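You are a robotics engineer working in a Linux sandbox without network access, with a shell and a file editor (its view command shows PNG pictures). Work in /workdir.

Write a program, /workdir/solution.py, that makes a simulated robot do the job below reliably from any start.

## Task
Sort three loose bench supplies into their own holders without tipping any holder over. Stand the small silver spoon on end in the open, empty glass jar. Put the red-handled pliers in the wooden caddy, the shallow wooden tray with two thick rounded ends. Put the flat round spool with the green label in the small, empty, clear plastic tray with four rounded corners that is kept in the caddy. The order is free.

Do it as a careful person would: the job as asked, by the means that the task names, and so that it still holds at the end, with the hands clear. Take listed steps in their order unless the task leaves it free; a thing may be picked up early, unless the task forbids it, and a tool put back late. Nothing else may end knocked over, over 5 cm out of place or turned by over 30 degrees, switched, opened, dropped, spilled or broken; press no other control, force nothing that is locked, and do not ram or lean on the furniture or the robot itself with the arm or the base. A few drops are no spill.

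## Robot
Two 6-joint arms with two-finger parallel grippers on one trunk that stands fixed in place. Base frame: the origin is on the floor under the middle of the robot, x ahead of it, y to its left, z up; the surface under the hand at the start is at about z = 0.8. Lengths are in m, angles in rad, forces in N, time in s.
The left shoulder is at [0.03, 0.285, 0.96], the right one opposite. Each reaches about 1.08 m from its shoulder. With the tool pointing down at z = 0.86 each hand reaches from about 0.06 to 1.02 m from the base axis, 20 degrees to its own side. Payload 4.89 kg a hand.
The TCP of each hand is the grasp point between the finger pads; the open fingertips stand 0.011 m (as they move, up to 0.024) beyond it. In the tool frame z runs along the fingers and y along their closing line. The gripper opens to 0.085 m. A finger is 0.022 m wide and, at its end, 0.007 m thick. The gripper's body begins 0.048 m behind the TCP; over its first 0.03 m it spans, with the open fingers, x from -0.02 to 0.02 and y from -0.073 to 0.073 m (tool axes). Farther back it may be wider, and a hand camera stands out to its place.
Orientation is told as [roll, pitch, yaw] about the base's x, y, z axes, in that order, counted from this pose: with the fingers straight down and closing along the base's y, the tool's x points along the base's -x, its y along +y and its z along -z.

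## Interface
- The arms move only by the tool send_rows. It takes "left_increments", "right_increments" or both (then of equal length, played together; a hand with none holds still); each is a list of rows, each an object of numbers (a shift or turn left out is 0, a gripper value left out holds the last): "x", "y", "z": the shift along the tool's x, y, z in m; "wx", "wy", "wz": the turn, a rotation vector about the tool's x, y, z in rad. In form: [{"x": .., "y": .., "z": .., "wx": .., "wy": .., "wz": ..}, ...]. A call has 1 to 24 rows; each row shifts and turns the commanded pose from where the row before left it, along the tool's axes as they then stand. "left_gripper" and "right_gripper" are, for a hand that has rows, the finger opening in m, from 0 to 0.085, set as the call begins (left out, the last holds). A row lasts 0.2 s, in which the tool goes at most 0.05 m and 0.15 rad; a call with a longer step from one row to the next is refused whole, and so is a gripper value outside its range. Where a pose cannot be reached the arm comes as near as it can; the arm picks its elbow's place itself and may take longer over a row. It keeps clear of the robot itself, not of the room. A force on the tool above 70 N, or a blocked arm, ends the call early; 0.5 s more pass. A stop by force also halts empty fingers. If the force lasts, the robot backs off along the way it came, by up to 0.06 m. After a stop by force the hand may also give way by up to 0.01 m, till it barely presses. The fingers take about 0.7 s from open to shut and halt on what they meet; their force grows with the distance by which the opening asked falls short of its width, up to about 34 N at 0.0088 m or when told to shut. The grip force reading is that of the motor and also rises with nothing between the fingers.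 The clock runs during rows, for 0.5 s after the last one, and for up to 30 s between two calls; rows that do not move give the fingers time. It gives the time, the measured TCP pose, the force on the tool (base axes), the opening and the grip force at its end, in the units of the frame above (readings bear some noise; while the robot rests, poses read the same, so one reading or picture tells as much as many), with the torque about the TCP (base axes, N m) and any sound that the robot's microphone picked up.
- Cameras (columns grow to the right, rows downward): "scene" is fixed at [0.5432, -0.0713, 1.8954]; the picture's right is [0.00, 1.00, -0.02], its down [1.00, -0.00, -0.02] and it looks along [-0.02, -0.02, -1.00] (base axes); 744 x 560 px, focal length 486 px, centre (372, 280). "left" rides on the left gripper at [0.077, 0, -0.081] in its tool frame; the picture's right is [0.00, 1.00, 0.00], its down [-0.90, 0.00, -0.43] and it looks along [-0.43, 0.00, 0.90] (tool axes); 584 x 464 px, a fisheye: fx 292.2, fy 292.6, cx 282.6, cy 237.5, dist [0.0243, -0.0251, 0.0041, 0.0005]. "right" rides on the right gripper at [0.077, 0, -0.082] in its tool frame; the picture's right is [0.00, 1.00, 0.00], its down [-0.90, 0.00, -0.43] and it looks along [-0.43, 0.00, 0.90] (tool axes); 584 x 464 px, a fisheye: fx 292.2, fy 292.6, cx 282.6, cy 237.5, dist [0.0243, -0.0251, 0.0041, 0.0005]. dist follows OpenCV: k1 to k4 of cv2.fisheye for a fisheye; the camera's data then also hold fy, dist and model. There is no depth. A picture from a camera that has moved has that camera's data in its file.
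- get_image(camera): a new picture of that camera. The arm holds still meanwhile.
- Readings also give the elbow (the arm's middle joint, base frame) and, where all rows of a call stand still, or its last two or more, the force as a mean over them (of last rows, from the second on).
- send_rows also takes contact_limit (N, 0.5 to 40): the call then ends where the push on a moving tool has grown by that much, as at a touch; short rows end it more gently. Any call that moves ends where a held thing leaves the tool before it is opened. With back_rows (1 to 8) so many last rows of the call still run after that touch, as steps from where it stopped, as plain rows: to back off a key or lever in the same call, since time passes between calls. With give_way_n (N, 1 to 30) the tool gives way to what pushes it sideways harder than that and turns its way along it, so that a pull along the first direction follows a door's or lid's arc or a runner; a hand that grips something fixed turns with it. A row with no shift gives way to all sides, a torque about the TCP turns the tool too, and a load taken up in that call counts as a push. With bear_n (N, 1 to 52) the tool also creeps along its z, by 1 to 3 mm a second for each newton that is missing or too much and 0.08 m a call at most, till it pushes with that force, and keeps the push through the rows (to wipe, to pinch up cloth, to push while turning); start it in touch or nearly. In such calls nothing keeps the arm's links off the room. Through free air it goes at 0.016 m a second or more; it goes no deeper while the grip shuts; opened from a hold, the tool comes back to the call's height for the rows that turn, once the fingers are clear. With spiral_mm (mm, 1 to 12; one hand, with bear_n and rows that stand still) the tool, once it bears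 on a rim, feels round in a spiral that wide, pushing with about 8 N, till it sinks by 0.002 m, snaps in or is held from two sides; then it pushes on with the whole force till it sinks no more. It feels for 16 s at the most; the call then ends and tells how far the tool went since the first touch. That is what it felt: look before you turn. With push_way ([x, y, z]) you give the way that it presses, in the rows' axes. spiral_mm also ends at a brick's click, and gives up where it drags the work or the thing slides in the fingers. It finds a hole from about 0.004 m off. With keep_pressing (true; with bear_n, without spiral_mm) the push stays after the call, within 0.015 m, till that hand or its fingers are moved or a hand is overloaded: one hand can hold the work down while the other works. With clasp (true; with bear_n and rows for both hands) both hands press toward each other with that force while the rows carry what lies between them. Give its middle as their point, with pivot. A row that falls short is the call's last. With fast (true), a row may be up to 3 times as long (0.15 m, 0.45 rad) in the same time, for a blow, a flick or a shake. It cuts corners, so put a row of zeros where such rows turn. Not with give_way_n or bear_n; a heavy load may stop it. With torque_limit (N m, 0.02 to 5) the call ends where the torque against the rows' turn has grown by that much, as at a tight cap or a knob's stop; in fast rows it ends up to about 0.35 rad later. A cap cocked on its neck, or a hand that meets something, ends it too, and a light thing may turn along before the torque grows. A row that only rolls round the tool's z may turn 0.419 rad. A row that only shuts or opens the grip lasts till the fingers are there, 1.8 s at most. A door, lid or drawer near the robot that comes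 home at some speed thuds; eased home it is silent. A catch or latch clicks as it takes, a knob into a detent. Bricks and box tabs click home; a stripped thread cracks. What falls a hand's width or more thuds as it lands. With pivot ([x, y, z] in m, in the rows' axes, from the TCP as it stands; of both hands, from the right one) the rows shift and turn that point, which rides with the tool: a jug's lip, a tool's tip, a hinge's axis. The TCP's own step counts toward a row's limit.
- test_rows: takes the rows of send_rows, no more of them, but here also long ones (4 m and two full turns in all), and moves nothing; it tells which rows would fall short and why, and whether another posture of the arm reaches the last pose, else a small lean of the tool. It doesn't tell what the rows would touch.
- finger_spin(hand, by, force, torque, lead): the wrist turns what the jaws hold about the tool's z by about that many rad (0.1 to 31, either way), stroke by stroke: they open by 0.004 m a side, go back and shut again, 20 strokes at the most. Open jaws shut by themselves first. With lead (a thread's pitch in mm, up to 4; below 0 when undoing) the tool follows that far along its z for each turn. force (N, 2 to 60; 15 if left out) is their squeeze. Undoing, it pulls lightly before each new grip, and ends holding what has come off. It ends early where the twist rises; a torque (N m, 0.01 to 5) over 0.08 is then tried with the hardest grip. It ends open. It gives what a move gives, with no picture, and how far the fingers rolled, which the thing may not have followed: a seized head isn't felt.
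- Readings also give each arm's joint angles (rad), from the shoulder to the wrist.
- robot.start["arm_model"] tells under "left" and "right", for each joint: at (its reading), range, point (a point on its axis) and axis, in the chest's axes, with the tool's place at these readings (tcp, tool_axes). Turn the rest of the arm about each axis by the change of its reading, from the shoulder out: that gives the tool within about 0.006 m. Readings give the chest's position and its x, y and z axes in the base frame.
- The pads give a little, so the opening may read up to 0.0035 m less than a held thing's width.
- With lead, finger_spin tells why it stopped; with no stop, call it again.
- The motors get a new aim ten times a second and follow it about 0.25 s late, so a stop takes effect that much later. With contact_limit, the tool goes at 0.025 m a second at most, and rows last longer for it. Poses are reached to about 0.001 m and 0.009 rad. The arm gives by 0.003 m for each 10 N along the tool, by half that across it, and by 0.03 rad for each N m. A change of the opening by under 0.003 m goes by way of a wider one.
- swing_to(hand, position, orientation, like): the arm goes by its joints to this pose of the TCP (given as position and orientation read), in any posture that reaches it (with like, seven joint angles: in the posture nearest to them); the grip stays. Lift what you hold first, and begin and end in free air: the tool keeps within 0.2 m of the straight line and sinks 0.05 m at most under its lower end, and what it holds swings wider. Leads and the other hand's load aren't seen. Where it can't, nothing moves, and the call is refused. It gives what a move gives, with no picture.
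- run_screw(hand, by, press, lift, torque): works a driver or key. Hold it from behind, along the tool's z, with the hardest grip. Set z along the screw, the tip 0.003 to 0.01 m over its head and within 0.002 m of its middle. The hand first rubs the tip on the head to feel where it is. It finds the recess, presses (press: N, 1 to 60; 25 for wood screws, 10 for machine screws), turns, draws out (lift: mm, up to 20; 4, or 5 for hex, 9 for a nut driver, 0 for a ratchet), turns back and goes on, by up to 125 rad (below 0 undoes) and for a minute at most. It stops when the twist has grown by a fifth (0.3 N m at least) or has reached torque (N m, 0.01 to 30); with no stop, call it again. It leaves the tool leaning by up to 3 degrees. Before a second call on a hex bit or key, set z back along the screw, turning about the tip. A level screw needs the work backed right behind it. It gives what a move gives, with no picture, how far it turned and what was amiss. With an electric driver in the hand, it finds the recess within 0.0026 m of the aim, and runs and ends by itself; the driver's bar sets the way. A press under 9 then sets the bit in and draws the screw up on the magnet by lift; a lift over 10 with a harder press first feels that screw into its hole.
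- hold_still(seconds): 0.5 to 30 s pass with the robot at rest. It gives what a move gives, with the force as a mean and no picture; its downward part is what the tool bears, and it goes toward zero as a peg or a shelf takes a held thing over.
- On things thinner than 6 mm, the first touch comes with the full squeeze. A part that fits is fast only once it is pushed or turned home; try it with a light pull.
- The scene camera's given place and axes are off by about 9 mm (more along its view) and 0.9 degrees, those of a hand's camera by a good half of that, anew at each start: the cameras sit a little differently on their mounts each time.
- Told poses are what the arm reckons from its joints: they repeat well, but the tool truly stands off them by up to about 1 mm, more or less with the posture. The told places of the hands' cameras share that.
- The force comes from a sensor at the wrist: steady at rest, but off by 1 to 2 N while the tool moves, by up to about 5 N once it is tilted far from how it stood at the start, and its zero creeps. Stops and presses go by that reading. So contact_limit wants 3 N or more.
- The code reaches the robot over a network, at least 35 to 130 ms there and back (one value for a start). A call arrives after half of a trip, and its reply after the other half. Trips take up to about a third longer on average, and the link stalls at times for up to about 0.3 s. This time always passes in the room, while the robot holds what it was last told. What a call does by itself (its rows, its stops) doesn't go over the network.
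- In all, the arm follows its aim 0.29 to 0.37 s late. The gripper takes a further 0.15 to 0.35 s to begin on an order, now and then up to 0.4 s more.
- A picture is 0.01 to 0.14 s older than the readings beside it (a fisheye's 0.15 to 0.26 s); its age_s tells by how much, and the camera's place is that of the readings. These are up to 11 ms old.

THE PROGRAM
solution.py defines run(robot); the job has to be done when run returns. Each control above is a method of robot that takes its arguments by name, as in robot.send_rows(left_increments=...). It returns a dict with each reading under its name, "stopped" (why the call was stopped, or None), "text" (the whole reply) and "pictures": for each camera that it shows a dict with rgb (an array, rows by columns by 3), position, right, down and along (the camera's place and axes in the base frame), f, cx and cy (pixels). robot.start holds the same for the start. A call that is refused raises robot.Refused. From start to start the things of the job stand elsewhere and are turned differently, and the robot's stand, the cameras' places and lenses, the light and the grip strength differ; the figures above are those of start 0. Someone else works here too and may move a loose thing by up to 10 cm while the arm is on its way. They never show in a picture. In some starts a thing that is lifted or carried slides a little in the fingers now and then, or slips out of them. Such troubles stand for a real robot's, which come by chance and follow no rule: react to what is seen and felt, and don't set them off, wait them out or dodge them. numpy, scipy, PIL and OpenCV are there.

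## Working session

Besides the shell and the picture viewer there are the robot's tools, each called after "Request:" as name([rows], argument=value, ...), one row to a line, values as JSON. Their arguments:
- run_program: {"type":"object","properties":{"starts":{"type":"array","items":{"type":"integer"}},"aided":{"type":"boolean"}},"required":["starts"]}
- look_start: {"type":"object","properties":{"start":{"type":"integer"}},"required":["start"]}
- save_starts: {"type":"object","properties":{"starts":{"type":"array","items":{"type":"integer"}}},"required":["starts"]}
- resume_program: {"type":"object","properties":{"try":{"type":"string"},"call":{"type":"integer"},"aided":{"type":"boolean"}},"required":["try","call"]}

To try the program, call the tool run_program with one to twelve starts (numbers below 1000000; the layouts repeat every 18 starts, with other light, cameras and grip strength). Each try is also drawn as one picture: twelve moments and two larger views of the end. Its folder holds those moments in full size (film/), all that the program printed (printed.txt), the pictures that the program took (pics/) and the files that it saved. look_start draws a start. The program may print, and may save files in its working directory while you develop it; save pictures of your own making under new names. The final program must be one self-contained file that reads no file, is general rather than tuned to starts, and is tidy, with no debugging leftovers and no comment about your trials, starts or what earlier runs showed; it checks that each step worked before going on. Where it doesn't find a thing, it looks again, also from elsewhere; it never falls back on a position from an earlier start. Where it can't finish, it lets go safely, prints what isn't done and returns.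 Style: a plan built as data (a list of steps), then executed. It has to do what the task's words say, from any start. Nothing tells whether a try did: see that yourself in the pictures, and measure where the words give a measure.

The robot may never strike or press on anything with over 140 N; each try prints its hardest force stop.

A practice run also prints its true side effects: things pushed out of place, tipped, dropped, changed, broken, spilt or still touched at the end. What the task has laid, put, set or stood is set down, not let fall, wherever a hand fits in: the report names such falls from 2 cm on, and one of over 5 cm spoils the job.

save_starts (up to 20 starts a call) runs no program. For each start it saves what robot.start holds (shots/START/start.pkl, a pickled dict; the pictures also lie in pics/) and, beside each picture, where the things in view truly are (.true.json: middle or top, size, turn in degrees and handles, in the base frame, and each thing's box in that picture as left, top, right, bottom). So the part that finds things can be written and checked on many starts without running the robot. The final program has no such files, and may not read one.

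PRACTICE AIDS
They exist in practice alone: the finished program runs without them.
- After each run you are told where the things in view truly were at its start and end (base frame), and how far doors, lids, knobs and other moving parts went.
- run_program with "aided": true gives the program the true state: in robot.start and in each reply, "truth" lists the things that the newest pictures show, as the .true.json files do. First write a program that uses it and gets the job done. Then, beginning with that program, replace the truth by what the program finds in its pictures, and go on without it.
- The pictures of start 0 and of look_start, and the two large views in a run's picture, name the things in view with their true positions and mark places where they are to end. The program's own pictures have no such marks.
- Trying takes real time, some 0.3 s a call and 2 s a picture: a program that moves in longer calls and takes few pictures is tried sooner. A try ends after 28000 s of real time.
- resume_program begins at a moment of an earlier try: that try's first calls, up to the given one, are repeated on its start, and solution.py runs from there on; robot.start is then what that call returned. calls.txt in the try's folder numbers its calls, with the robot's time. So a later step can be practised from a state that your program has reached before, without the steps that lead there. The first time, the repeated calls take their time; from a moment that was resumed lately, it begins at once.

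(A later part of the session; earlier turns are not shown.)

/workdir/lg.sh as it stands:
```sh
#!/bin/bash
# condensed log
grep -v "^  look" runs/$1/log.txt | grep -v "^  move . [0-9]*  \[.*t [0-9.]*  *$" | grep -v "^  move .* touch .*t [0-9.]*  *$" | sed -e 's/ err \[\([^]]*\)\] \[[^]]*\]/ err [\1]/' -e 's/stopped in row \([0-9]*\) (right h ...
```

Request:
run_program(starts=[19,20,21,22,23,24], aided=true)

```text
start 19: the program ran to its end; ended at 1307 s after 957 calls; force stops 0; side effects: none; picture: runs/008_start19/film.png
truly, at the start (base frame, m): bead spoon middle [0.455, -0.198, 0.807], turned -13.0 degrees; empty bead jar middle [0.798, -0.191, 0.839], turned 20.0 degrees; pliers middle [0.924, -0.104, 0.808], turned 7.0 degrees; wooden caddy middle [0.571, 0.126, 0.828], turned 83.0 degrees; stretch cord spool middle [0.621, -0.159, 0.806], turned 177.0 degrees; clear spool tray middle [0.623, 0.038, 0.812], turned 83.0 degrees; ultrasonic cleaner plug middle [0.458, -0.3, 0.885], turned 90.0 degrees; ultrasonic cleaner cord middle [0.546, -0.328, 0.811]; cleaner lid middle [0.731, -0.35, 0.916], turned to -0.0 degrees (shut 0.0, open 100.0); beading wire spool middle [0.591, 0.109, 0.812], turned 32.0 degrees; spool plug middle [0.539, 0.085, 0.811], turned 90.0 degrees; glue carton middle [0.651, 0.165, 0.818], turned 83.0 degrees; bead reamer middle [0.616, 0.187, 0.81], turned 82.0 degrees; clear thread spool middle [0.547, 0.038, 0.81], turned 90.0 degrees; tweezer leg middle [0.567, 0.217, 0.809], turned to -0.0 degrees (shut 0.0, open 2.0); steel tweezers middle [0.572, 0.218, 0.806], turned 16.0 degrees
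truly, at the end (base frame, m): bead spoon middle [0.808, -0.188, 0.865], turned -163.0 degrees; empty bead jar middle [0.798, -0.191, 0.839], turned 20.0 degrees; pliers middle [0.955, -0.162, 0.808], turned 41.0 degrees; wooden caddy middle [0.571, 0.126, 0.828], turned 83.0 degrees; stretch cord spool middle [0.623, 0.038, 0.812], turned 102.0 degrees; clear spool tray middle [0.623, 0.038, 0.812], turned 83.0 degrees; ultrasonic cleaner plug middle [0.458, -0.3, 0.885], turned 90.0 degrees; cleaner lid middle [0.731, -0.35, 0.916], turned to -0.0 degrees (shut 0.0, open 100.0); needle case cap middle [0.679, -0.038, 0.818], turned 83.0 degrees; ultrasonic cleaner cord middle [0.546, -0.328, 0.811]; clear thread spool middle [0.547, 0.038, 0.81], turned 90.0 degrees; spool plug middle [0.539, 0.085, 0.811], turned 90.0 degrees; ultrasonic cleaner middle [0.747, -0.35, 0.855], turned 90.0 degrees; UV resin lamp plug middle [0.458, 0.61, 0.885], turned 90.0 degrees; beading wire spool middle [0.591, 0.109, 0.812], turned 32.0 degrees; cleaner start key middle [0.831, -0.35, 0.854], slid to -0.0 (shut 0.0, open 0.002)
truly, parts that move: cleaner lid turns from 0 (shut) to 100 (open) degrees: -0 at the start, -0 to -0 on the way, -0 at the end; tweezer leg turns from 0 (shut) to 2 (open) degrees: -0 at the start, -0 to -0 on the way, -0 at the end; cleaner start key slides from 0 (shut) to 2 (open) mm: -0 at the start, -0 to -0 on the way, -0 at the end
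put the pliers in the caddy: the pliers does not lie between the fingers
put the pliers in the caddy: the pliers is not to be seen
put the pliers in the caddy: the pliers is not to be seen
put the pliers in the caddy: the pliers is not to be seen
stand the spoon in the jar: the spoon slipped out of the fingers
stand the spoon in the jar: the spoon slipped out of the fingers
put the pliers in the caddy: the pliers is not to be seen
put the pliers in the caddy: the pliers is not to be seen
put the pliers in the caddy: the pliers is not to be seen
put the pliers in the caddy: the pliers is not to be seen
Not done: put the pliers in the caddy (the pliers is not to be seen).

start 20: the program ran to its end; ended at 414 s after 252 calls; force stops 0; side effects: none; picture: runs/008_start20/film.png
truly, at the start (base frame, m): bead spoon middle [0.288, -0.143, 0.807], turned 116.0 degrees; empty bead jar middle [0.471, -0.133, 0.839], turned -52.0 degrees; pliers middle [0.802, -0.052, 0.808], turned 8.0 degrees; wooden caddy middle [0.371, 0.176, 0.828], turned 83.0 degrees; stretch cord spool middle [0.581, -0.124, 0.806], turned -77.0 degrees; clear spool tray middle [0.423, 0.088, 0.812], turned 83.0 degrees; cleaner lid middle [0.531, -0.3, 0.916], turned to -0.0 degrees (shut 0.0, open 100.0); cleaner start key middle [0.631, -0.3, 0.854], slid to -0.0 (shut 0.0, open 0.002); ultrasonic cleaner middle [0.547, -0.3, 0.855], turned 90.0 degrees; water jug middle [0.68, -0.48, 0.872], turned -180.0 degrees; silver cuff middle [0.778, -0.235, 0.816], turned 0.0 degrees; leaf charm middle [0.572, 0.204, 0.812], turned 94.0 degrees; head pin middle [0.583, 0.204, 0.813], turned -61.0 degrees; teardrop blank middle [0.608, 0.165, 0.812], turned 28.0 degrees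; tangle of chain middle [0.588, 0.168, 0.807], turned 90.0 degrees; tangle of chain middle [0.57, 0.191, 0.807], turned 90.0 degrees
truly, at the end (base frame, m): bead spoon middle [0.481, -0.137, 0.865], turned 157.0 degrees; empty bead jar middle [0.471, -0.133, 0.839], turned -52.0 degrees; pliers middle [0.322, 0.2, 0.817], turned -92.0 degrees; wooden caddy middle [0.371, 0.176, 0.828], turned 83.0 degrees; stretch cord spool middle [0.422, 0.091, 0.812], turned -143.0 degrees; clear spool tray middle [0.423, 0.089, 0.812], turned 85.0 degrees; cleaner lid middle [0.531, -0.3, 0.916], turned to -0.0 degrees (shut 0.0, open 100.0); cleaner start key middle [0.631, -0.3, 0.854], slid to -0.0 (shut 0.0, open 0.002); ultrasonic cleaner middle [0.547, -0.3, 0.855], turned 90.0 degrees; needle case cap middle [0.479, 0.012, 0.818], turned 83.0 degrees; ultrasonic cleaner plug middle [0.258, -0.25, 0.885], turned 90.0 degrees; silver cuff middle [0.778, -0.235, 0.816], turned 0.0 degrees; ultrasonic cleaner cord middle [0.346, -0.278, 0.811]; long packet of beads middle [0.697, 0.039, 0.803], turned 93.0 degrees; repair tray middle [0.8, -0.3, 0.807], turned 90.0 degrees; UV lamp start key middle [0.53, 0.695, 0.892], slid to -0.0 (shut 0.0, open 0.002)
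truly, parts that move: cleaner lid turns from 0 (shut) to 100 (open) degrees: -0 at the start, -0 to -0 on the way, -0 at the end; cleaner start key slides from 0 (shut) to 2 (open) mm: -0 at the start, -0 to -0 on the way, -0 at the end; UV lamp start key slides from 0 (shut) to 2 (open) mm: -0 at the start, -0 to -0 on the way, -0 at the end; tweezer leg turns from 0 (shut) to 2 (open) degrees: -0 at the start, -0 to 1.4 on the way, -0 at the end
stand the spoon in the jar: the spoon slipped out of the fingers

start 21: the program ran to its end; ended at 335 s after 187 calls; force stops 0; side effects: black cap tipped; pliers was dropped, not set down; pliers was let fall 12 cm into its place; picture: runs/008_start21/film.png
truly, at the start (base frame, m): bead spoon middle [0.409, -0.054, 0.807], turned 176.0 degrees; empty bead jar middle [0.62, -0.121, 0.839], turned -15.0 degrees; pliers middle [0.92, -0.079, 0.808], turned 131.0 degrees; wooden caddy middle [0.521, 0.176, 0.828], turned 83.0 degrees; stretch cord spool middle [0.509, -0.159, 0.806], turned -53.0 degrees; clear spool tray middle [0.573, 0.088, 0.812], turned 83.0 degrees; cleaner lid middle [0.681, -0.3, 0.916], turned to -0.0 degrees (shut 0.0, open 100.0); ultrasonic cleaner middle [0.697, -0.3, 0.855], turned 90.0 degrees; ultrasonic cleaner plug middle [0.408, -0.25, 0.885], turned 90.0 degrees; glue carton middle [0.601, 0.215, 0.818], turned 83.0 degrees; small glue bottle middle [0.601, 0.223, 0.815], turned 160.0 degrees; cleaner start key middle [0.781, -0.3, 0.854], slid to -0.0 (shut 0.0, open 0.002); bead reamer middle [0.566, 0.237, 0.81], turned 82.0 degrees; ultrasonic cleaner cord middle [0.496, -0.278, 0.811]; beading wire spool middle [0.541, 0.159, 0.812], turned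 32.0 degrees; tweezer leg middle [0.517, 0.267, 0.809], turned to -0.0 degrees (shut 0.0, open 2.0)
truly, at the end (base frame, m): bead spoon middle [0.628, -0.128, 0.865], turned 138.0 degrees; empty bead jar middle [0.62, -0.121, 0.839], turned -16.0 degrees; pliers middle [0.501, 0.162, 0.824], turned 71.0 degrees; wooden caddy middle [0.521, 0.176, 0.828], turned 83.0 degrees; stretch cord spool middle [0.573, 0.088, 0.812], turned -132.0 degrees; clear spool tray middle [0.574, 0.087, 0.812], turned 83.0 degrees; cleaner lid middle [0.681, -0.3, 0.916], turned to -0.0 degrees (shut 0.0, open 100.0); ultrasonic cleaner plug middle [0.408, -0.25, 0.885], turned 90.0 degrees; ultrasonic cleaner cord middle [0.496, -0.278, 0.811]; ultrasonic cleaner middle [0.697, -0.3, 0.855], turned 90.0 degrees; needle case cap middle [0.629, 0.012, 0.818], turned 83.0 degrees; cleaner start key middle [0.781, -0.3, 0.854], slid to -0.0 (shut 0.0, open 0.002); clear thread spool middle [0.497, 0.087, 0.81], turned 91.0 degrees; spool plug middle [0.532, 0.107, 0.81], turned -93.0 degrees; UV resin lamp plug middle [0.408, 0.66, 0.885], turned 90.0 degrees; beading wire spool middle [0.541, 0.158, 0.812], turned 31.0 degrees
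truly, parts that move: cleaner lid turns from 0 (shut) to 100 (open) degrees: -0 at the start, -0 to -0 on the way, -0 at the end; cleaner start key slides from 0 (shut) to 2 (open) mm: -0 at the start, -0 to -0 on the way, -0 at the end; tweezer leg turns from 0 (shut) to 2 (open) degrees: -0 at the start, -0 to -0 on the way, -0 at the end; felt polishing wheel turns from -3600 (shut) to 3600 (open) degrees: -3600 at the start, -3600 to -3600 on the way, -3600 at the end
put the spool in the clear tray: the spool does not lie between the fingers
put the pliers in the caddy: the pliers slipped out of the fingers
put the pliers in the caddy: the hand cannot get at the pliers
put the pliers in the caddy: the hand cannot get at the pliers
put the pliers in the caddy: the hand cannot get at the pliers
put the pliers in the caddy: the hand cannot get at the pliers
put the pliers in the caddy: the hand cannot get at the pliers
put the pliers in the caddy: the hand cannot get at the pliers
put the pliers in the caddy: the hand cannot get at the pliers
Not done: put the pliers in the caddy (the hand cannot get at the pliers).

start 22: the program ran to its end; ended at 329 s after 187 calls; force stops 0; side effects: none; picture: runs/008_start22/film.png
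truly, at the start (base frame, m): bead spoon middle [0.275, -0.148, 0.807], turned -42.0 degrees; empty bead jar middle [0.411, -0.181, 0.839], turned 0.0 degrees; pliers middle [0.754, -0.071, 0.808], turned -21.0 degrees; wooden caddy middle [0.371, 0.176, 0.828], turned 83.0 degrees; stretch cord spool middle [0.453, -0.09, 0.806], turned -138.0 degrees; clear spool tray middle [0.423, 0.088, 0.812], turned 83.0 degrees; cleaner lid middle [0.531, -0.3, 0.916], turned to -0.0 degrees (shut 0.0, open 100.0); teardrop blank middle [0.608, 0.165, 0.812], turned 28.0 degrees; tangle of chain middle [0.588, 0.167, 0.807], turned 90.0 degrees; leaf charm middle [0.572, 0.204, 0.812], turned 94.0 degrees; tangle of chain middle [0.57, 0.191, 0.807], turned 90.0 degrees; tangle of findings middle [0.6, 0.185, 0.807], turned 90.0 degrees; needle case cap middle [0.479, 0.012, 0.818], turned 83.0 degrees; tangle of chain middle [0.634, 0.167, 0.807], turned 90.0 degrees; tangle of findings middle [0.569, 0.229, 0.807], turned 90.0 degrees; glue carton middle [0.451, 0.215, 0.818], turned 83.0 degrees
truly, at the end (base frame, m): bead spoon middle [0.419, -0.188, 0.865], turned 140.0 degrees; empty bead jar middle [0.411, -0.181, 0.839], turned 0.0 degrees; pliers middle [0.309, 0.205, 0.813], turned -92.0 degrees; wooden caddy middle [0.371, 0.176, 0.828], turned 83.0 degrees; stretch cord spool middle [0.421, 0.09, 0.818], turned 110.0 degrees; clear spool tray middle [0.423, 0.088, 0.812], turned 83.0 degrees; cleaner lid middle [0.531, -0.3, 0.916], turned to -0.0 degrees (shut 0.0, open 100.0); cleaner start key middle [0.631, -0.3, 0.854], slid to -0.0 (shut 0.0, open 0.002); ultrasonic cleaner middle [0.547, -0.3, 0.855], turned 90.0 degrees; needle case cap middle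 [0.479, 0.012, 0.818], turned 83.0 degrees; ultrasonic cleaner plug middle [0.258, -0.25, 0.885], turned 90.0 degrees; silver cuff middle [0.778, -0.235, 0.816], turned 0.0 degrees; ultrasonic cleaner cord middle [0.346, -0.278, 0.811]; long packet of beads middle [0.697, 0.039, 0.803], turned 93.0 degrees; repair tray middle [0.8, -0.3, 0.807], turned 90.0 degrees; UV lamp start key middle [0.53, 0.695, 0.892], slid to -0.0 (shut 0.0, open 0.002)
truly, parts that move: cleaner lid turns from 0 (shut) to 100 (open) degrees: -0 at the start, -0 to -0 on the way, -0 at the end; cleaner start key slides from 0 (shut) to 2 (open) mm: -0 at the start, -0 to -0 on the way, -0 at the end; UV lamp start key slides from 0 (shut) to 2 (open) mm: -0 at the start, -0 to -0 on the way, -0 at the end; tweezer leg turns from 0 (shut) to 2 (open) degrees: -0 at the start, -0 to 0.5 on the way, -0 at the end
put the spool in the clear tray: the spool is not seen in its holder
put the spool in the clear tray: the hand cannot get at the spool
put the spool in the clear tray: the hand cannot get at the spool
put the spool in the clear tray: the hand cannot get at the spool
put the spool in the clear tray: the hand cannot get at the spool
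put the spool in the clear tray: the hand cannot get at the spool
put the spool in the clear tray: the hand cannot get at the spool
put the spool in the clear tray: the hand cannot get at the spool
Not done: put the spool in the clear tray (the hand cannot get at the spool).

start 23: the program ran to its end; ended at 344 s after 207 calls; force stops 0; side effects: none; picture: runs/008_start23/film.png
truly, at the start (base frame, m): bead spoon middle [0.333, -0.116, 0.807], turned 117.0 degrees; empty bead jar middle [0.597, -0.101, 0.839], turned -67.0 degrees; pliers middle [0.922, -0.078, 0.808], turned 168.0 degrees; wooden caddy middle [0.421, 0.226, 0.828], turned 83.0 degrees; stretch cord spool middle [0.471, -0.026, 0.806], turned 112.0 degrees; clear spool tray middle [0.473, 0.138, 0.812], turned 83.0 degrees; cleaner lid middle [0.581, -0.25, 0.916], turned to -0.0 degrees (shut 0.0, open 100.0); ultrasonic cleaner middle [0.597, -0.25, 0.855], turned 90.0 degrees; cleaner start key middle [0.681, -0.25, 0.854], slid to -0.0 (shut 0.0, open 0.002); glue carton middle [0.501, 0.265, 0.818], turned 83.0 degrees; small glue bottle middle [0.501, 0.273, 0.815], turned 160.0 degrees; beading wire spool middle [0.441, 0.209, 0.812], turned 32.0 degrees; bead reamer middle [0.466, 0.287, 0.81], turned 82.0 degrees; leaf charm middle [0.622, 0.254, 0.812], turned 94.0 degrees; tangle of chain middle [0.62, 0.241, 0.807], turned 90.0 degrees; marked zip packet middle [0.594, 0.331, 0.817], turned 136.0 degrees
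truly, at the end (base frame, m): bead spoon middle [0.614, -0.106, 0.871], turned 163.0 degrees; empty bead jar middle [0.597, -0.101, 0.839], turned -67.0 degrees; pliers middle [0.364, 0.248, 0.813], turned -102.0 degrees; wooden caddy middle [0.421, 0.226, 0.828], turned 83.0 degrees; stretch cord spool middle [0.473, 0.14, 0.812], turned 85.0 degrees; clear spool tray middle [0.473, 0.138, 0.812], turned 83.0 degrees; cleaner lid middle [0.581, -0.25, 0.916], turned to -0.0 degrees (shut 0.0, open 100.0); ultrasonic cleaner middle [0.597, -0.25, 0.855], turned 90.0 degrees; cleaner start key middle [0.681, -0.25, 0.854], slid to -0.0 (shut 0.0, open 0.002); ultrasonic cleaner plug middle [0.308, -0.2, 0.885], turned 90.0 degrees; ultrasonic cleaner cord middle [0.396, -0.228, 0.811]; needle case cap middle [0.529, 0.062, 0.818], turned 83.0 degrees; beaded bangle middle [0.56, -0.41, 0.804], turned 90.0 degrees; silver cuff middle [0.828, -0.185, 0.816], turned 0.0 degrees; beaded bangle middle [0.47, -0.41, 0.804], turned 90.0 degrees; water jug middle [0.73, -0.43, 0.872], turned -180.0 degrees
truly, parts that move: cleaner lid turns from 0 (shut) to 100 (open) degrees: -0 at the start, -0 to -0 on the way, -0 at the end; cleaner start key slides from 0 (shut) to 2 (open) mm: -0 at the start, -0 to -0 on the way, -0 at the end; tweezer leg turns from 0 (shut) to 2 (open) degrees: -0 at the start, -0 to 0.5 on the way, 0.1 at the end

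start 24: the program ran to its end; ended at 1258 s after 914 calls; force stops 0; side effects: none; picture: runs/008_start24/film.png
truly, at the start (base frame, m): bead spoon middle [0.48, -0.1, 0.807], turned 90.0 degrees; empty bead jar middle [0.646, -0.158, 0.839], turned 33.0 degrees; pliers middle [0.966, -0.103, 0.808], turned 146.0 degrees; wooden caddy middle [0.571, 0.176, 0.828], turned 83.0 degrees; stretch cord spool middle [0.554, -0.146, 0.806], turned -100.0 degrees; clear spool tray middle [0.623, 0.088, 0.812], turned 83.0 degrees; ultrasonic cleaner plug middle [0.458, -0.25, 0.885], turned 90.0 degrees; glue carton middle [0.651, 0.215, 0.818], turned 83.0 degrees; bead reamer middle [0.616, 0.237, 0.81], turned 82.0 degrees; tweezer leg middle [0.567, 0.267, 0.809], turned to -0.0 degrees (shut 0.0, open 2.0); beading wire spool middle [0.591, 0.159, 0.812], turned 32.0 degrees; steel tweezers middle [0.572, 0.268, 0.806], turned 16.0 degrees; spool plug middle [0.539, 0.135, 0.811], turned 90.0 degrees; cleaner lid middle [0.731, -0.3, 0.916], turned to -0.0 degrees (shut 0.0, open 100.0); clear thread spool middle [0.547, 0.088, 0.81], turned 90.0 degrees; marked zip packet middle [0.744, 0.281, 0.817], turned 136.0 degrees
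truly, at the end (base frame, m): bead spoon middle [0.652, -0.166, 0.865], turned 132.0 degrees; empty bead jar middle [0.646, -0.158, 0.839], turned 33.0 degrees; pliers middle [1.039, -0.08, 0.808], turned 135.0 degrees; wooden caddy middle [0.571, 0.176, 0.828], turned 83.0 degrees; stretch cord spool middle [0.623, 0.089, 0.812], turned -152.0 degrees; clear spool tray middle [0.623, 0.088, 0.812], turned 83.0 degrees; ultrasonic cleaner plug middle [0.458, -0.25, 0.885], turned 90.0 degrees; cleaner lid middle [0.731, -0.3, 0.916], turned to -0.0 degrees (shut 0.0, open 100.0); ultrasonic cleaner cord middle [0.546, -0.278, 0.811]; needle case cap middle [0.679, 0.012, 0.818], turned 83.0 degrees; ultrasonic cleaner middle [0.747, -0.3, 0.855], turned 90.0 degrees; clear thread spool middle [0.547, 0.088, 0.81], turned 90.0 degrees; cleaner start key middle [0.831, -0.3, 0.854], slid to -0.0 (shut 0.0, open 0.002); spool plug middle [0.539, 0.135, 0.811], turned 90.0 degrees; UV resin lamp plug middle [0.458, 0.66, 0.885], turned 90.0 degrees; beading wire spool middle [0.591, 0.159, 0.812], turned 32.0 degrees
truly, parts that move: tweezer leg turns from 0 (shut) to 2 (open) degrees: -0 at the start, -0 to -0 on the way, -0 at the end; cleaner lid turns from 0 (shut) to 100 (open) degrees: -0 at the start, -0 to -0 on the way, -0 at the end; cleaner start key slides from 0 (shut) to 2 (open) mm: -0 at the start, -0 to -0 on the way, -0 at the end
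put the pliers in the caddy: the pliers does not lie between the fingers
put the pliers in the caddy: the pliers is not to be seen
put the pliers in the caddy: the pliers is not to be seen
put the pliers in the caddy: the pliers is not to be seen
put the pliers in the caddy: the pliers is not to be seen
put the pliers in the caddy: the pliers is not to be seen
put the pliers in the caddy: the pliers is not to be seen
put the pliers in the caddy: the pliers is not to be seen
Not done: put the pliers in the caddy (the pliers is not to be seen).
```

```bash
cd /workdir; echo 21; ./lg.sh 008_start21 260 | sed -n '/== fetch ..pliers/,/cannot get/p' | head -22; echo 20; ./lg.sh 008_start20 260 | sed -n '/== fetch ..spoon/,/== fetch ..spoon/p' | head -24;  echo 19; ./lg.sh 008_start19 260 | grep -B9 -A3 "slipped"
```

```text
21
== fetch ['pliers', 'caddy']
 grasp options 84 direct 6.4 any 1.0
 grasp pliers 1.0 [ 2.9 0.1 26.2] [180. 10. 6.] 0.068 True
 find pliers 1 [(0.58, '[917. -84.6 800. ] [ 0. 0. 130.7]')] [0.58, 0.54, 0.24, 0.22, 0.21] moved 2.6
 bottom 0.51 [-2.5 1. 0. ] [0. 0. 1.8]
 grip 0 -> 0.0496 32.9 F [1.4, 0.9, 2.7] t 209.8 
 TRUE pliers (0.922, -0.077, 0.808) 133.0 1 (0.798, 0.817) in tool [ 2. 8. 20.]
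 taken [-0. -1.7 0. ] [0. 0. 2.3]
 TRUE pliers (0.913, -0.069, 0.875) 134.0 1 (0.865, 0.885) in tool [ 2. 8. 20.]
 held pliers 0.42 0.56 change [4.7 0.6 2.7] [-0.6 -6.8 2. ]
== carry ['pliers', 'caddy']
 place 4.5 [476.3 207.4 805. ] [ 0. 0. 68.6]
 move r 21 [0.5171 0.1654 0.9654] err [-0.7 -1.7 0.9] w 0.0 F [0.5, -0.3, 0.4] t 226.3 stopped in row 21 (right hand): the held thing left the tool; the commanded pose is now the measured one 
!! the pliers slipped out of the fingers
== fetch ['pliers', 'caddy']
 TRUE pliers (0.501, 0.162, 0.824) 71.0 26 (0.808, 0.841) in tool [ 30. 13. 130.]
 TRUE spool (0.573, 0.088, 0.812) -132.0 0 (0.806, 0.818) in tool [ 40. -89. 145.]
 TRUE tray (0.574, 0.087, 0.812) 83.0 0 (0.805, 0.818) in tool [ 40. -91. 145.]
 find pliers 2 [(0.37, '[490.9 157.5 800. ] [ 0. 0. 71.1]')] [0.37, 0.2, 0.18, 0.15] moved 30.3
 grasp options 0 direct inf any []
!! the hand cannot get at the pliers
== fetch ['pliers', 'caddy']
20
== fetch ['spoon', 'jar']
 grasp options 110 direct inf any 8.7
 grasp spoon 8.6 [10.4 -0. 27. ] [180. 16. -0.] 0.024 False
 find spoon 1 [(0.54, '[ 287.4 -142.7 800. ] [ 0. 0. 116.1]')] [0.54, 0.5, 0.32, 0.22, 0.22, 0.19, 0.19, 0.19] moved 1.1
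 move r 4 touch [ 0.2827 -0.1337 0.8267] err [-0.2 -0. 1.7] w 0.0239 F [0.2, 0.7, 0.6] t 266.0 TOUCH
 bottom 0.48 [ 1.3 -1.2 0. ] [ 0. 0. -0.1]
 grip 0 -> 0.0064 32.0 F [0.1, 0.5, 0.1] t 269.5 
 TRUE spoon (0.287, -0.143, 0.807) 115.0 3 (0.799, 0.815) in tool [-4. -0. 23.]
 taken [-0.8 -0.3 -0. ] [0. 0. 0.4]
 TRUE spoon (0.279, -0.126, 0.874) 116.0 3 (0.866, 0.882) in tool [-5. -0. 23.]
 held spoon 0.52 0.53 change [ 1.2 -0.1 0.1] [-0.7 -0.8 -0.2]
 aside [ 329.9 -105.5 800. ] [ 0. 0. 143.5]
 TRUE spoon (0.329, -0.106, 0.847) 142.0 1 (0.839, 0.855) in tool [-4. -0. 23.]
 held spoon 0.35 0.37 change [ 0.7 -0. 0.3] [0.5 0.7 0.1]
 move r 4 touch [ 0.3208 -0.0992 0.8278] err [ 0. -0.2 3.1] w 0.0064 F [0.3, 1.6, 0.2] t 284.2 TOUCH
 grip 0.0214 -> 0.0221 0.1 F [-0.1, 1.9, 0.0] t 285.6 
 grasp options 362 direct 3.4 any 0.0
 grasp spoon 1.0 [-35.2 0. 27.2] [180. -26. -0.] 0.024 True
 TRUE spoon (0.329, -0.106, 0.807) 142.0 0 (0.8, 0.814) in tool [ 23. -1. 104.]
 find spoon 1 [(0.61, '[ 328.4 -106.1 800. ] [ 0. 0. 141.7]')] [0.61, 0.57, 0.3, 0.29, 0.28, 0.28, 0.28, 0.28] moved 3.5
 move r 5 touch [ 0.3578 -0.1272 0.8268] err [0.8 0.1 1.6] w 0.0239 F [-1.0, -1.5, 1.0] t 302.7 TOUCH
 bottom 0.56 [ 0.6 -0.1 0. ] [0. 0. 0.2]
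 grip 0 -> 0.008 33.1 F [-0.7, -1.7, 0.6] t 306.3 
 TRUE spoon (0.329, -0.106, 0.807) 143.0 0 (0.8, 0.814) in tool [23. -1. 35.]
19
 grasp options 20 direct 9.7 any 7.0
 grasp spoon 2.1 [-37.9 0.7 26.9] [180. -33. -6.] 0.024 True
 find spoon 1 [(0.47, '[ 453.6 -198. 800. ] [ 0. 0. -13.5]')] [0.47, 0.41, 0.33, 0.32, 0.31, 0.29, 0.28, 0.22] moved 1.0
 move r 4 touch [ 0.4161 -0.1887 0.826 ] err [-1.3 0.1 1.1] w 0.024 F [0.9, -1.1, 0.4] t 588.1 TOUCH
 bottom 0.45 [-0.4 -0. 0. ] [ 0. 0. -0.7]
 grip 0 -> 0.0084 40.9 F [0.5, -1.0, 0.2] t 591.9 
 TRUE spoon (0.454, -0.2, 0.807) -17.0 1 (0.8, 0.814) in tool [22. -2. 38.]
 taken [ 0.6 -3.3 -0. ] [-0. 0. -2.8]
 move r 5 [ 0.3816 -0.1753 0.8835] err [ 1.2 0.3 -2.3] w 0.0 F [0.8, -1.4, 0.0] t 595.2 stopped in row 5 (right hand): the held thing left the tool; the commanded pose is now the measured one 
!! the spoon slipped out of the fingers
== fetch ['spoon', 'jar']
 TRUE spoon (0.442, -0.2, 0.807) -17.0 18 (0.795, 0.818) in tool [ 3. -23. 140.]
 find spoon 2 [(0.38, '[ 440.3 -198.7 800. ] [ 0. 0. -17.4]')] [0.38, 0.31, 0.26, 0.24, 0.24, 0.23, 0.23] moved 24.8
--
 bottom 0.39 [ 0.6 -1.3 0. ] [0. 0. 0.8]
 grip 0 -> 0.0029 35.3 F [0.1, 0.0, 10.1] t 629.2 
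 TRUE spoon (0.442, -0.2, 0.808) -16.0 113 (0.783, 0.834) in tool [24. -2. 38.]
 taken [-0.9 -0.5 0. ] [-0. 0. -1.3]
 TRUE spoon (0.413, -0.189, 0.867) -15.0 98 (0.845, 0.889) in tool [24. -3. 37.]
 held spoon 0.01 0.19 change [20.1 -5.5 10.6] [1. 4.4 0.1]
== carry ['spoon', 'jar']
 place 2.9 [ 818.2 -187.9 871.2] [ 0. 77. -170.]
 move r 29 [ 0.3875 -0.1769 1.0225] err [-433.2 64.1 0.1] w 0.0 F [0.4, -1.2, -0.3] t 637.6 stopped in row 8 (right hand): the held thing left the tool; the commanded pose is now the measured one 
!! the spoon slipped out of the fingers
== fetch ['spoon', 'jar']
 TRUE spoon (0.468, -0.161, 0.807) 99.0 13 (0.797, 0.818) in tool [-38. -2. 128.]
 find spoon 2 [(0.48, '[ 467.1 -161.1 800. ] [ 0. 0. 99.2]')] [0.48, 0.3, 0.28, 0.26, 0.26, 0.26, 0.18] moved 139.7
```

```bash
cd /workdir; echo 20; ./lg.sh 008_start20 260 | grep -B7 -A4 "slipped" ; grep -B3 "slipped" runs/008_start20/log.txt | cut -c1-150;  grep -B5 "slipped" runs/008_start21/log.txt | cut -c1-150; for r in 19 20 21 22 23 24; do echo; echo $r; ./lg.sh 008_start$r | grep -E "TRUE (spool|pliers|spoon)|grip |^==.*(carry|seat|lay|stand)" | awk '/grip 0 ->/{on=1; printf "\n%s %s |", $4,$5; next} /grip /{on=0} on&&/TRUE/{sub(/.*TRUE /,""); n=$1; sub(/^[a-z]* \([^)]*\) /,""); sub(/\(.*\) in tool/,""); printf " %s %s;", n,$0}'; done
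```

```text
20
 TRUE spoon (0.329, -0.106, 0.807) 142.0 0 (0.8, 0.814) in tool [ 23. -1. 104.]
 find spoon 1 [(0.61, '[ 328.4 -106.1 800. ] [ 0. 0. 141.7]')] [0.61, 0.57, 0.3, 0.29, 0.28, 0.28, 0.28, 0.28] moved 3.5
 move r 5 touch [ 0.3578 -0.1272 0.8268] err [0.8 0.1 1.6] w 0.0239 F [-1.0, -1.5, 1.0] t 302.7 TOUCH
 bottom 0.56 [ 0.6 -0.1 0. ] [0. 0. 0.2]
 grip 0 -> 0.008 33.1 F [-0.7, -1.7, 0.6] t 306.3 
 TRUE spoon (0.329, -0.106, 0.807) 143.0 0 (0.8, 0.814) in tool [23. -1. 35.]
 taken [0.9 0.6 0. ] [-0. 0. 0.6]
!! the spoon slipped out of the fingers
 move r 6 [ 0.3825 -0.1471 0.8906] err [-24. 19. -62.6] w 0.0 F [-0.3, -0.8, 0.0] t 310.1 stopped in row 1 (right hand): the held thing left the tool; the commanded pose is now the measured one 
== fetch ['spoon', 'jar']
 TRUE spoon (0.343, -0.12, 0.807) 143.0 13 (0.797, 0.818) in tool [ 21. 10. 144.]
 find spoon 2 [(0.46, '[ 342.8 -120.4 800. ] [ 0. 0. 143.1]')] [0.46, 0.3, 0.23, 0.23, 0.22, 0.0] moved 11.8
  look 50
 taken [0.9 0.6 0. ] [-0.   0.   0.6]
  move r 5  [ 0.3823 -0.147   0.8904] err [ 0.1 -0.5 -0.3] [-0.001 -0.001  0.   ] w 0.0 F [-1.3, -0.9, 0.3] t 309.4  
!! the spoon slipped out of the fingers
  look 36
 held pliers 0.42 0.56 change [4.7 0.6 2.7] [-0.6 -6.8  2. ]
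== carry ['pliers', 'caddy']
 place 4.5 [476.3 207.4 805. ] [ 0.   0.  68.6]
  move r 21  [0.5171 0.1654 0.9654] err [-0.7 -1.7  0.9] [ 0.001 -0.002  0.003] w 0.0 F [0.5, -0.3, 0.4] t 226.3 stopped in row 21 (right hand): the h
!! the pliers slipped out of the fingers

19

0.0631 40.7 | spool 177.0 0  [-1. 0. 18.]; spool 104.0 0  [-1. 0. 18.]; spool 101.0 0  [-1. 0. 18.]; spool 102.0 0  [-1. 1. 18.];
0.0084 40.9 | spoon -17.0 1  [22. -2. 38.]; spoon -17.0 18  [ 3. -23. 140.];
0.0029 35.3 | spoon -16.0 113  [24. -2. 38.]; spoon -15.0 98  [24. -3. 37.]; spoon 99.0 13  [-38. -2. 128.];
0.0073 39.4 | spoon 97.0 13  [ 8. 1. 17.]; spoon 97.0 13  [ 9. 0. 17.]; spoon 149.0 13  [ 9. 1. 17.];
0.0079 40.9 | spoon 150.0 13  [22. 1. 33.]; spoon 150.0 13  [22. 0. 32.]; spoon -171.0 35  [22. -0. 33.]; spoon -169.0 77  [22. -0. 33.]; spoon -168.0 77  [23. 0. 34.];
20

0.0637 32.9 | spool -75.0 2  [-0. -0. 19.]; spool -149.0 10  [ 2. -0. 21.]; spool -145.0 5  [ 2. 0. 21.]; spool -145.0 4  [ 2. -0. 21.]; spool -145.0 0  [ 2. -0. 21.]; spool -145.0 2  [ 3. -0. 21.]; spool -145.0 2  [ 2. 0. 22.]; spool -145.0 3  [ 3. -1. 22.]; spool -145.0 1  [ 2. -0. 22.]; spool -145.0 1  [ 2. -0. 22.];
0.0545 32.7 | pliers 8.0 1  [23. 4. 16.]; pliers 8.0 1  [23. 5. 17.]; pliers -94.0 3  [24. 6. 19.]; pliers -92.0 8  [22. 6. 21.];
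0.0064 32.0 | spoon 115.0 3  [-4. -0. 23.]; spoon 116.0 3  [-5. -0. 23.]; spoon 142.0 1  [-4. -0. 23.];
0.008 33.1 | spoon 143.0 0  [23. -1. 35.]; spoon 143.0 13  [ 21. 10. 144.];
0.0076 32.8 | spoon 141.0 13  [19. -0. 29.]; spoon 141.0 13  [19. -0. 29.]; spoon 150.0 32  [19. 1. 29.]; spoon 153.0 78  [20. 0. 29.]; spoon 152.0 78  [19. 1. 28.];
21

0.064 34.6 | spool -52.0 0  [ 0. 0. 18.]; spool -131.0 1  [ 1. 0. 18.]; spool -131.0 2  [ 1. 1. 19.]; spool -132.0 2  [ 0. 1. 18.];
0.0496 32.9 | pliers 133.0 1  [ 2. 8. 20.]; pliers 134.0 1  [ 2. 8. 20.]; pliers 71.0 26  [ 30. 13. 130.]; spool -132.0 0  [ 40. -89. 145.];
0.0084 34.5 | spoon 176.0 0  [28. -0. 31.]; spoon 139.0 29  [28. -0. 32.]; spoon 137.0 72  [28. 0. 31.]; spoon 136.0 71  [28. -0. 30.];
22

0.0632 42.9 | spool -138.0 0  [-0. 0. 18.]; spool -138.0 0  [-0. 1. 18.]; spool 107.0 0  [-1. -1. 18.]; spool 110.0 1  [-1. -1. 19.]; spool 111.0 1  [-1. -1. 18.];
0.0504 42.3 | pliers -21.0 1  [ 1. 8. 17.]; pliers -21.0 1  [ 1. 8. 18.]; pliers -98.0 1  [ 2. 8. 18.]; pliers -92.0 9  [ 1. 8. 18.];
0.0081 42.6 | spoon -46.0 2  [23. -1. 34.]; spoon -47.0 2  [23. -1. 34.]; spoon 161.0 32  [23. -1. 34.]; spoon 142.0 77  [23. -1. 34.]; spoon 142.0 77  [23. -1. 34.];
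23

0.0644 32.3 | spool 112.0 0  [-1. -0. 18.]; spool 112.0 0  [-0. -1. 18.]; spool 82.0 1  [-0. 0. 18.]; spool 84.0 0  [-0. 0. 18.]; spool 84.0 0  [-1. -0. 18.];
0.0528 33.0 | pliers 169.0 1  [23. 7. 14.]; pliers 169.0 1  [23. 8. 15.]; pliers -101.0 1  [24. 7. 15.]; pliers -101.0 1  [24. 6. 15.];
0.0061 31.0 | spoon 114.0 10  [-1. 0. 24.]; spoon 114.0 10  [-1. 0. 24.]; spoon 139.0 9  [-2. -0. 23.];
0.008 32.6 | spoon 140.0 3  [24. -0. 34.]; spoon 140.0 3  [24. -0. 34.]; spoon 161.0 33  [23. 0. 33.]; spoon 161.0 77  [23. -1. 34.]; spoon 163.0 77  [23. 0. 34.];
24

0.064 33.4 | spool -100.0 0  [ 0. 0. 19.]; spool -158.0 1  [ 0. 0. 19.]; spool -153.0 2  [-0. 0. 18.]; spool -153.0 1  [-1. -0. 19.];
0.0084 33.6 | spoon 90.0 3  [32. -0. 17.]; spoon 89.0 3  [32. -1. 17.]; spoon -125.0 5  [31. 0. 18.];
0.0077 34.1 | spoon -126.0 5  [17. 0. 31.]; spoon -126.0 5  [16. -0. 31.]; spoon 139.0 33  [16. -1. 31.]; spoon 134.0 76  [16. 0. 31.]; spoon 134.0 76  [17. -0. 31.];
```

```bash
cd /workdir; for r in 19 24; do grep -E "^  look|find pliers|TRUE pliers|!!" runs/008_start$r/log.txt | grep -v "^  look" -B1 | grep -v "^--" | cut -c1-170 | sed -n 2,22p; done; ./lg.sh 008_start22 | sed -n '/== carry ..spool/,/!!/p'
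```

```text
 find pliers 16 [(0.51, '[923.4 -97.1 800. ] [0.  0.  7.5]')] [0.51, 0.3, 0.24, 0.21] moved False
  look 29
 find pliers 1 [(0.59, '[925.6 -95.4 800. ] [0. 0. 8.]')] [0.59, 0.56, 0.3, 0.27, 0.22] moved 3.2
   TRUE pliers (0.955, -0.162, 0.808) 41.0 1 (0.798, 0.817) in tool [-17. -70.  23.]
  look 30
!! the pliers does not lie between the fingers
  look 32
 find pliers 2 [(0.26, '[ 936.5 -138.5  800. ] [ 0.   0.  13.9]')] [0.26, 0.24, 0.21, 0.21] moved 53.6
  look 35
 find pliers 5 [(0.25, '[ 936.5 -138.7  800. ] [ 0.  0. 14.]')] [0.25, 0.25, 0.21, 0.2] moved 53.9
  look 51
 find pliers 16 [(0.24, '[ 948.3 -157.3  800. ] [ 0.   0.  41.1]')] [0.24, 0.23, 0.21, 0.2] moved 116.5
  look 65
 find pliers 14 [(0.25, '[ 936.8 -138.5  800. ] [ 0.   0.  14.3]')] [0.25, 0.24, 0.21, 0.18] moved 54.2
!! the pliers is not to be seen
  look 67
 find pliers 2 [(0.25, '[ 936.8 -138.3  800. ] [ 0.   0.  14.5]')] [0.25, 0.24, 0.21, 0.21] moved 54.3
  look 70
 find pliers 5 [(0.26, '[ 946.7 -158.3  800. ] [ 0.   0.  41.5]')] [0.26, 0.25, 0.22, 0.2] moved 117.7
  look 86
 find pliers 16 [(0.24, '[ 942.4 -138.9  800. ] [ 0.   0.  12.9]')] [0.24, 0.24, 0.2, 0.19] moved 54.4
 find pliers 16 [(0.46, '[ 963.8 -110.5  800. ] [  0.    0.  145.1]')] [0.46, 0.24, 0.2, 0.2] moved False
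  look 29
 find pliers 1 [(0.55, '[ 962.4 -111.1  800. ] [  0.    0.  147.3]')] [0.55, 0.51, 0.26, 0.21, 0.2] moved 4.7
   TRUE pliers (1.039, -0.08, 0.808) 135.0 1 (0.798, 0.817) in tool [ 40. -68.  35.]
  look 30
!! the pliers does not lie between the fingers
  look 32
 find pliers 2 [(0.19, '[1015.9  -99.5  800. ] [  0.    0.  109.8]')] [0.19, 0.18, 0.17, 0.14] moved 106.1
  look 35
 find pliers 5 [(0.19, '[1015.8  -99.6  800. ] [  0.    0.  109.8]')] [0.19, 0.17, 0.17, 0.13] moved 106.0
  look 51
 find pliers 16 [(0.18, '[1058.7  -65.6  800. ] [  0.    0.  143.9]')] [0.18, 0.16, 0.16, 0.16] moved 108.9
  look 65
 find pliers 14 [(0.17, '[1016.1 -100.9  800. ] [  0.    0.  109.7]')] [0.17, 0.17, 0.15, 0.14] moved 106.0
!! the pliers is not to be seen
  look 67
 find pliers 2 [(0.19, '[1016.6  -99.5  800. ] [  0.    0.  108.6]')] [0.19, 0.18, 0.17, 0.15] moved 108.6
  look 70
 find pliers 5 [(0.19, '[1016.4  -99.4  800. ] [  0.    0.  108.8]')] [0.19, 0.17, 0.16, 0.15] moved 108.1
  look 86
 find pliers 16 [(0.18, '[1060.8  -66.6  800. ] [  0.    0.  143.8]')] [0.18, 0.17, 0.16, 0.16] moved 110.4
== carry ['spool', 'tray']
 place 0.6 [421.2 89.9 860. ] [ 0. 0. -116.]
 TRUE spool (0.457, 0.035, 0.892) 107.0 0 (0.886, 0.898) in tool [-1. -1. 18.]
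 held spool 0.32 0.48 change [ 2.6 0.1 -2.1] [ 0.6 -0.7 0. ]
 find tray 1 [(0.58, '[422.4 88.9 805. ] [ 0. 0. 83.5]')] [0.58, 0.54, 0.2, 0.18, 0.14] moved 2.0
== seat_spool ['spool', 'tray']
 place 0.5 [422.4 88.9 860. ] [ 0. 0. -112.]
 TRUE spool (0.422, 0.09, 0.837) 110.0 1 (0.831, 0.844) in tool [-1. -1. 19.]
 held spool 0.65 0.67 change [-0.6 -0.5 1. ] [-0.6 -1.7 -0. ]
 tray again [-1.9 1.9 0. ] [0. 0. 0.3] 0.26
 move r 7 touch [0.4212 0.0914 0.8419] err [0.1 0.2 4.8] w 0.0632 F [0.1, 0.1, 1.2] t 147.1 TOUCH
 TRUE spool (0.421, 0.09, 0.824) 111.0 1 (0.817, 0.83) in tool [-1. -1. 18.]
 held spool 0.64 0.65 change [-0.1 -0.4 1.4] [-1. -2. -0.]
 depth 0.0022 0.0024
 grip 0.0677 -> 0.0681 0.1 F [0.0, 0.0, -0.2] t 150.3 
 TRUE spool (0.421, 0.09, 0.818) 110.0 11 (0.804, 0.832) in tool [30. 2. 94.]
 rating 0.62
 check spool [419.6 90.8 811.2] [ 1. 9. -0.] False
!! the spool is not seen in its holder
```

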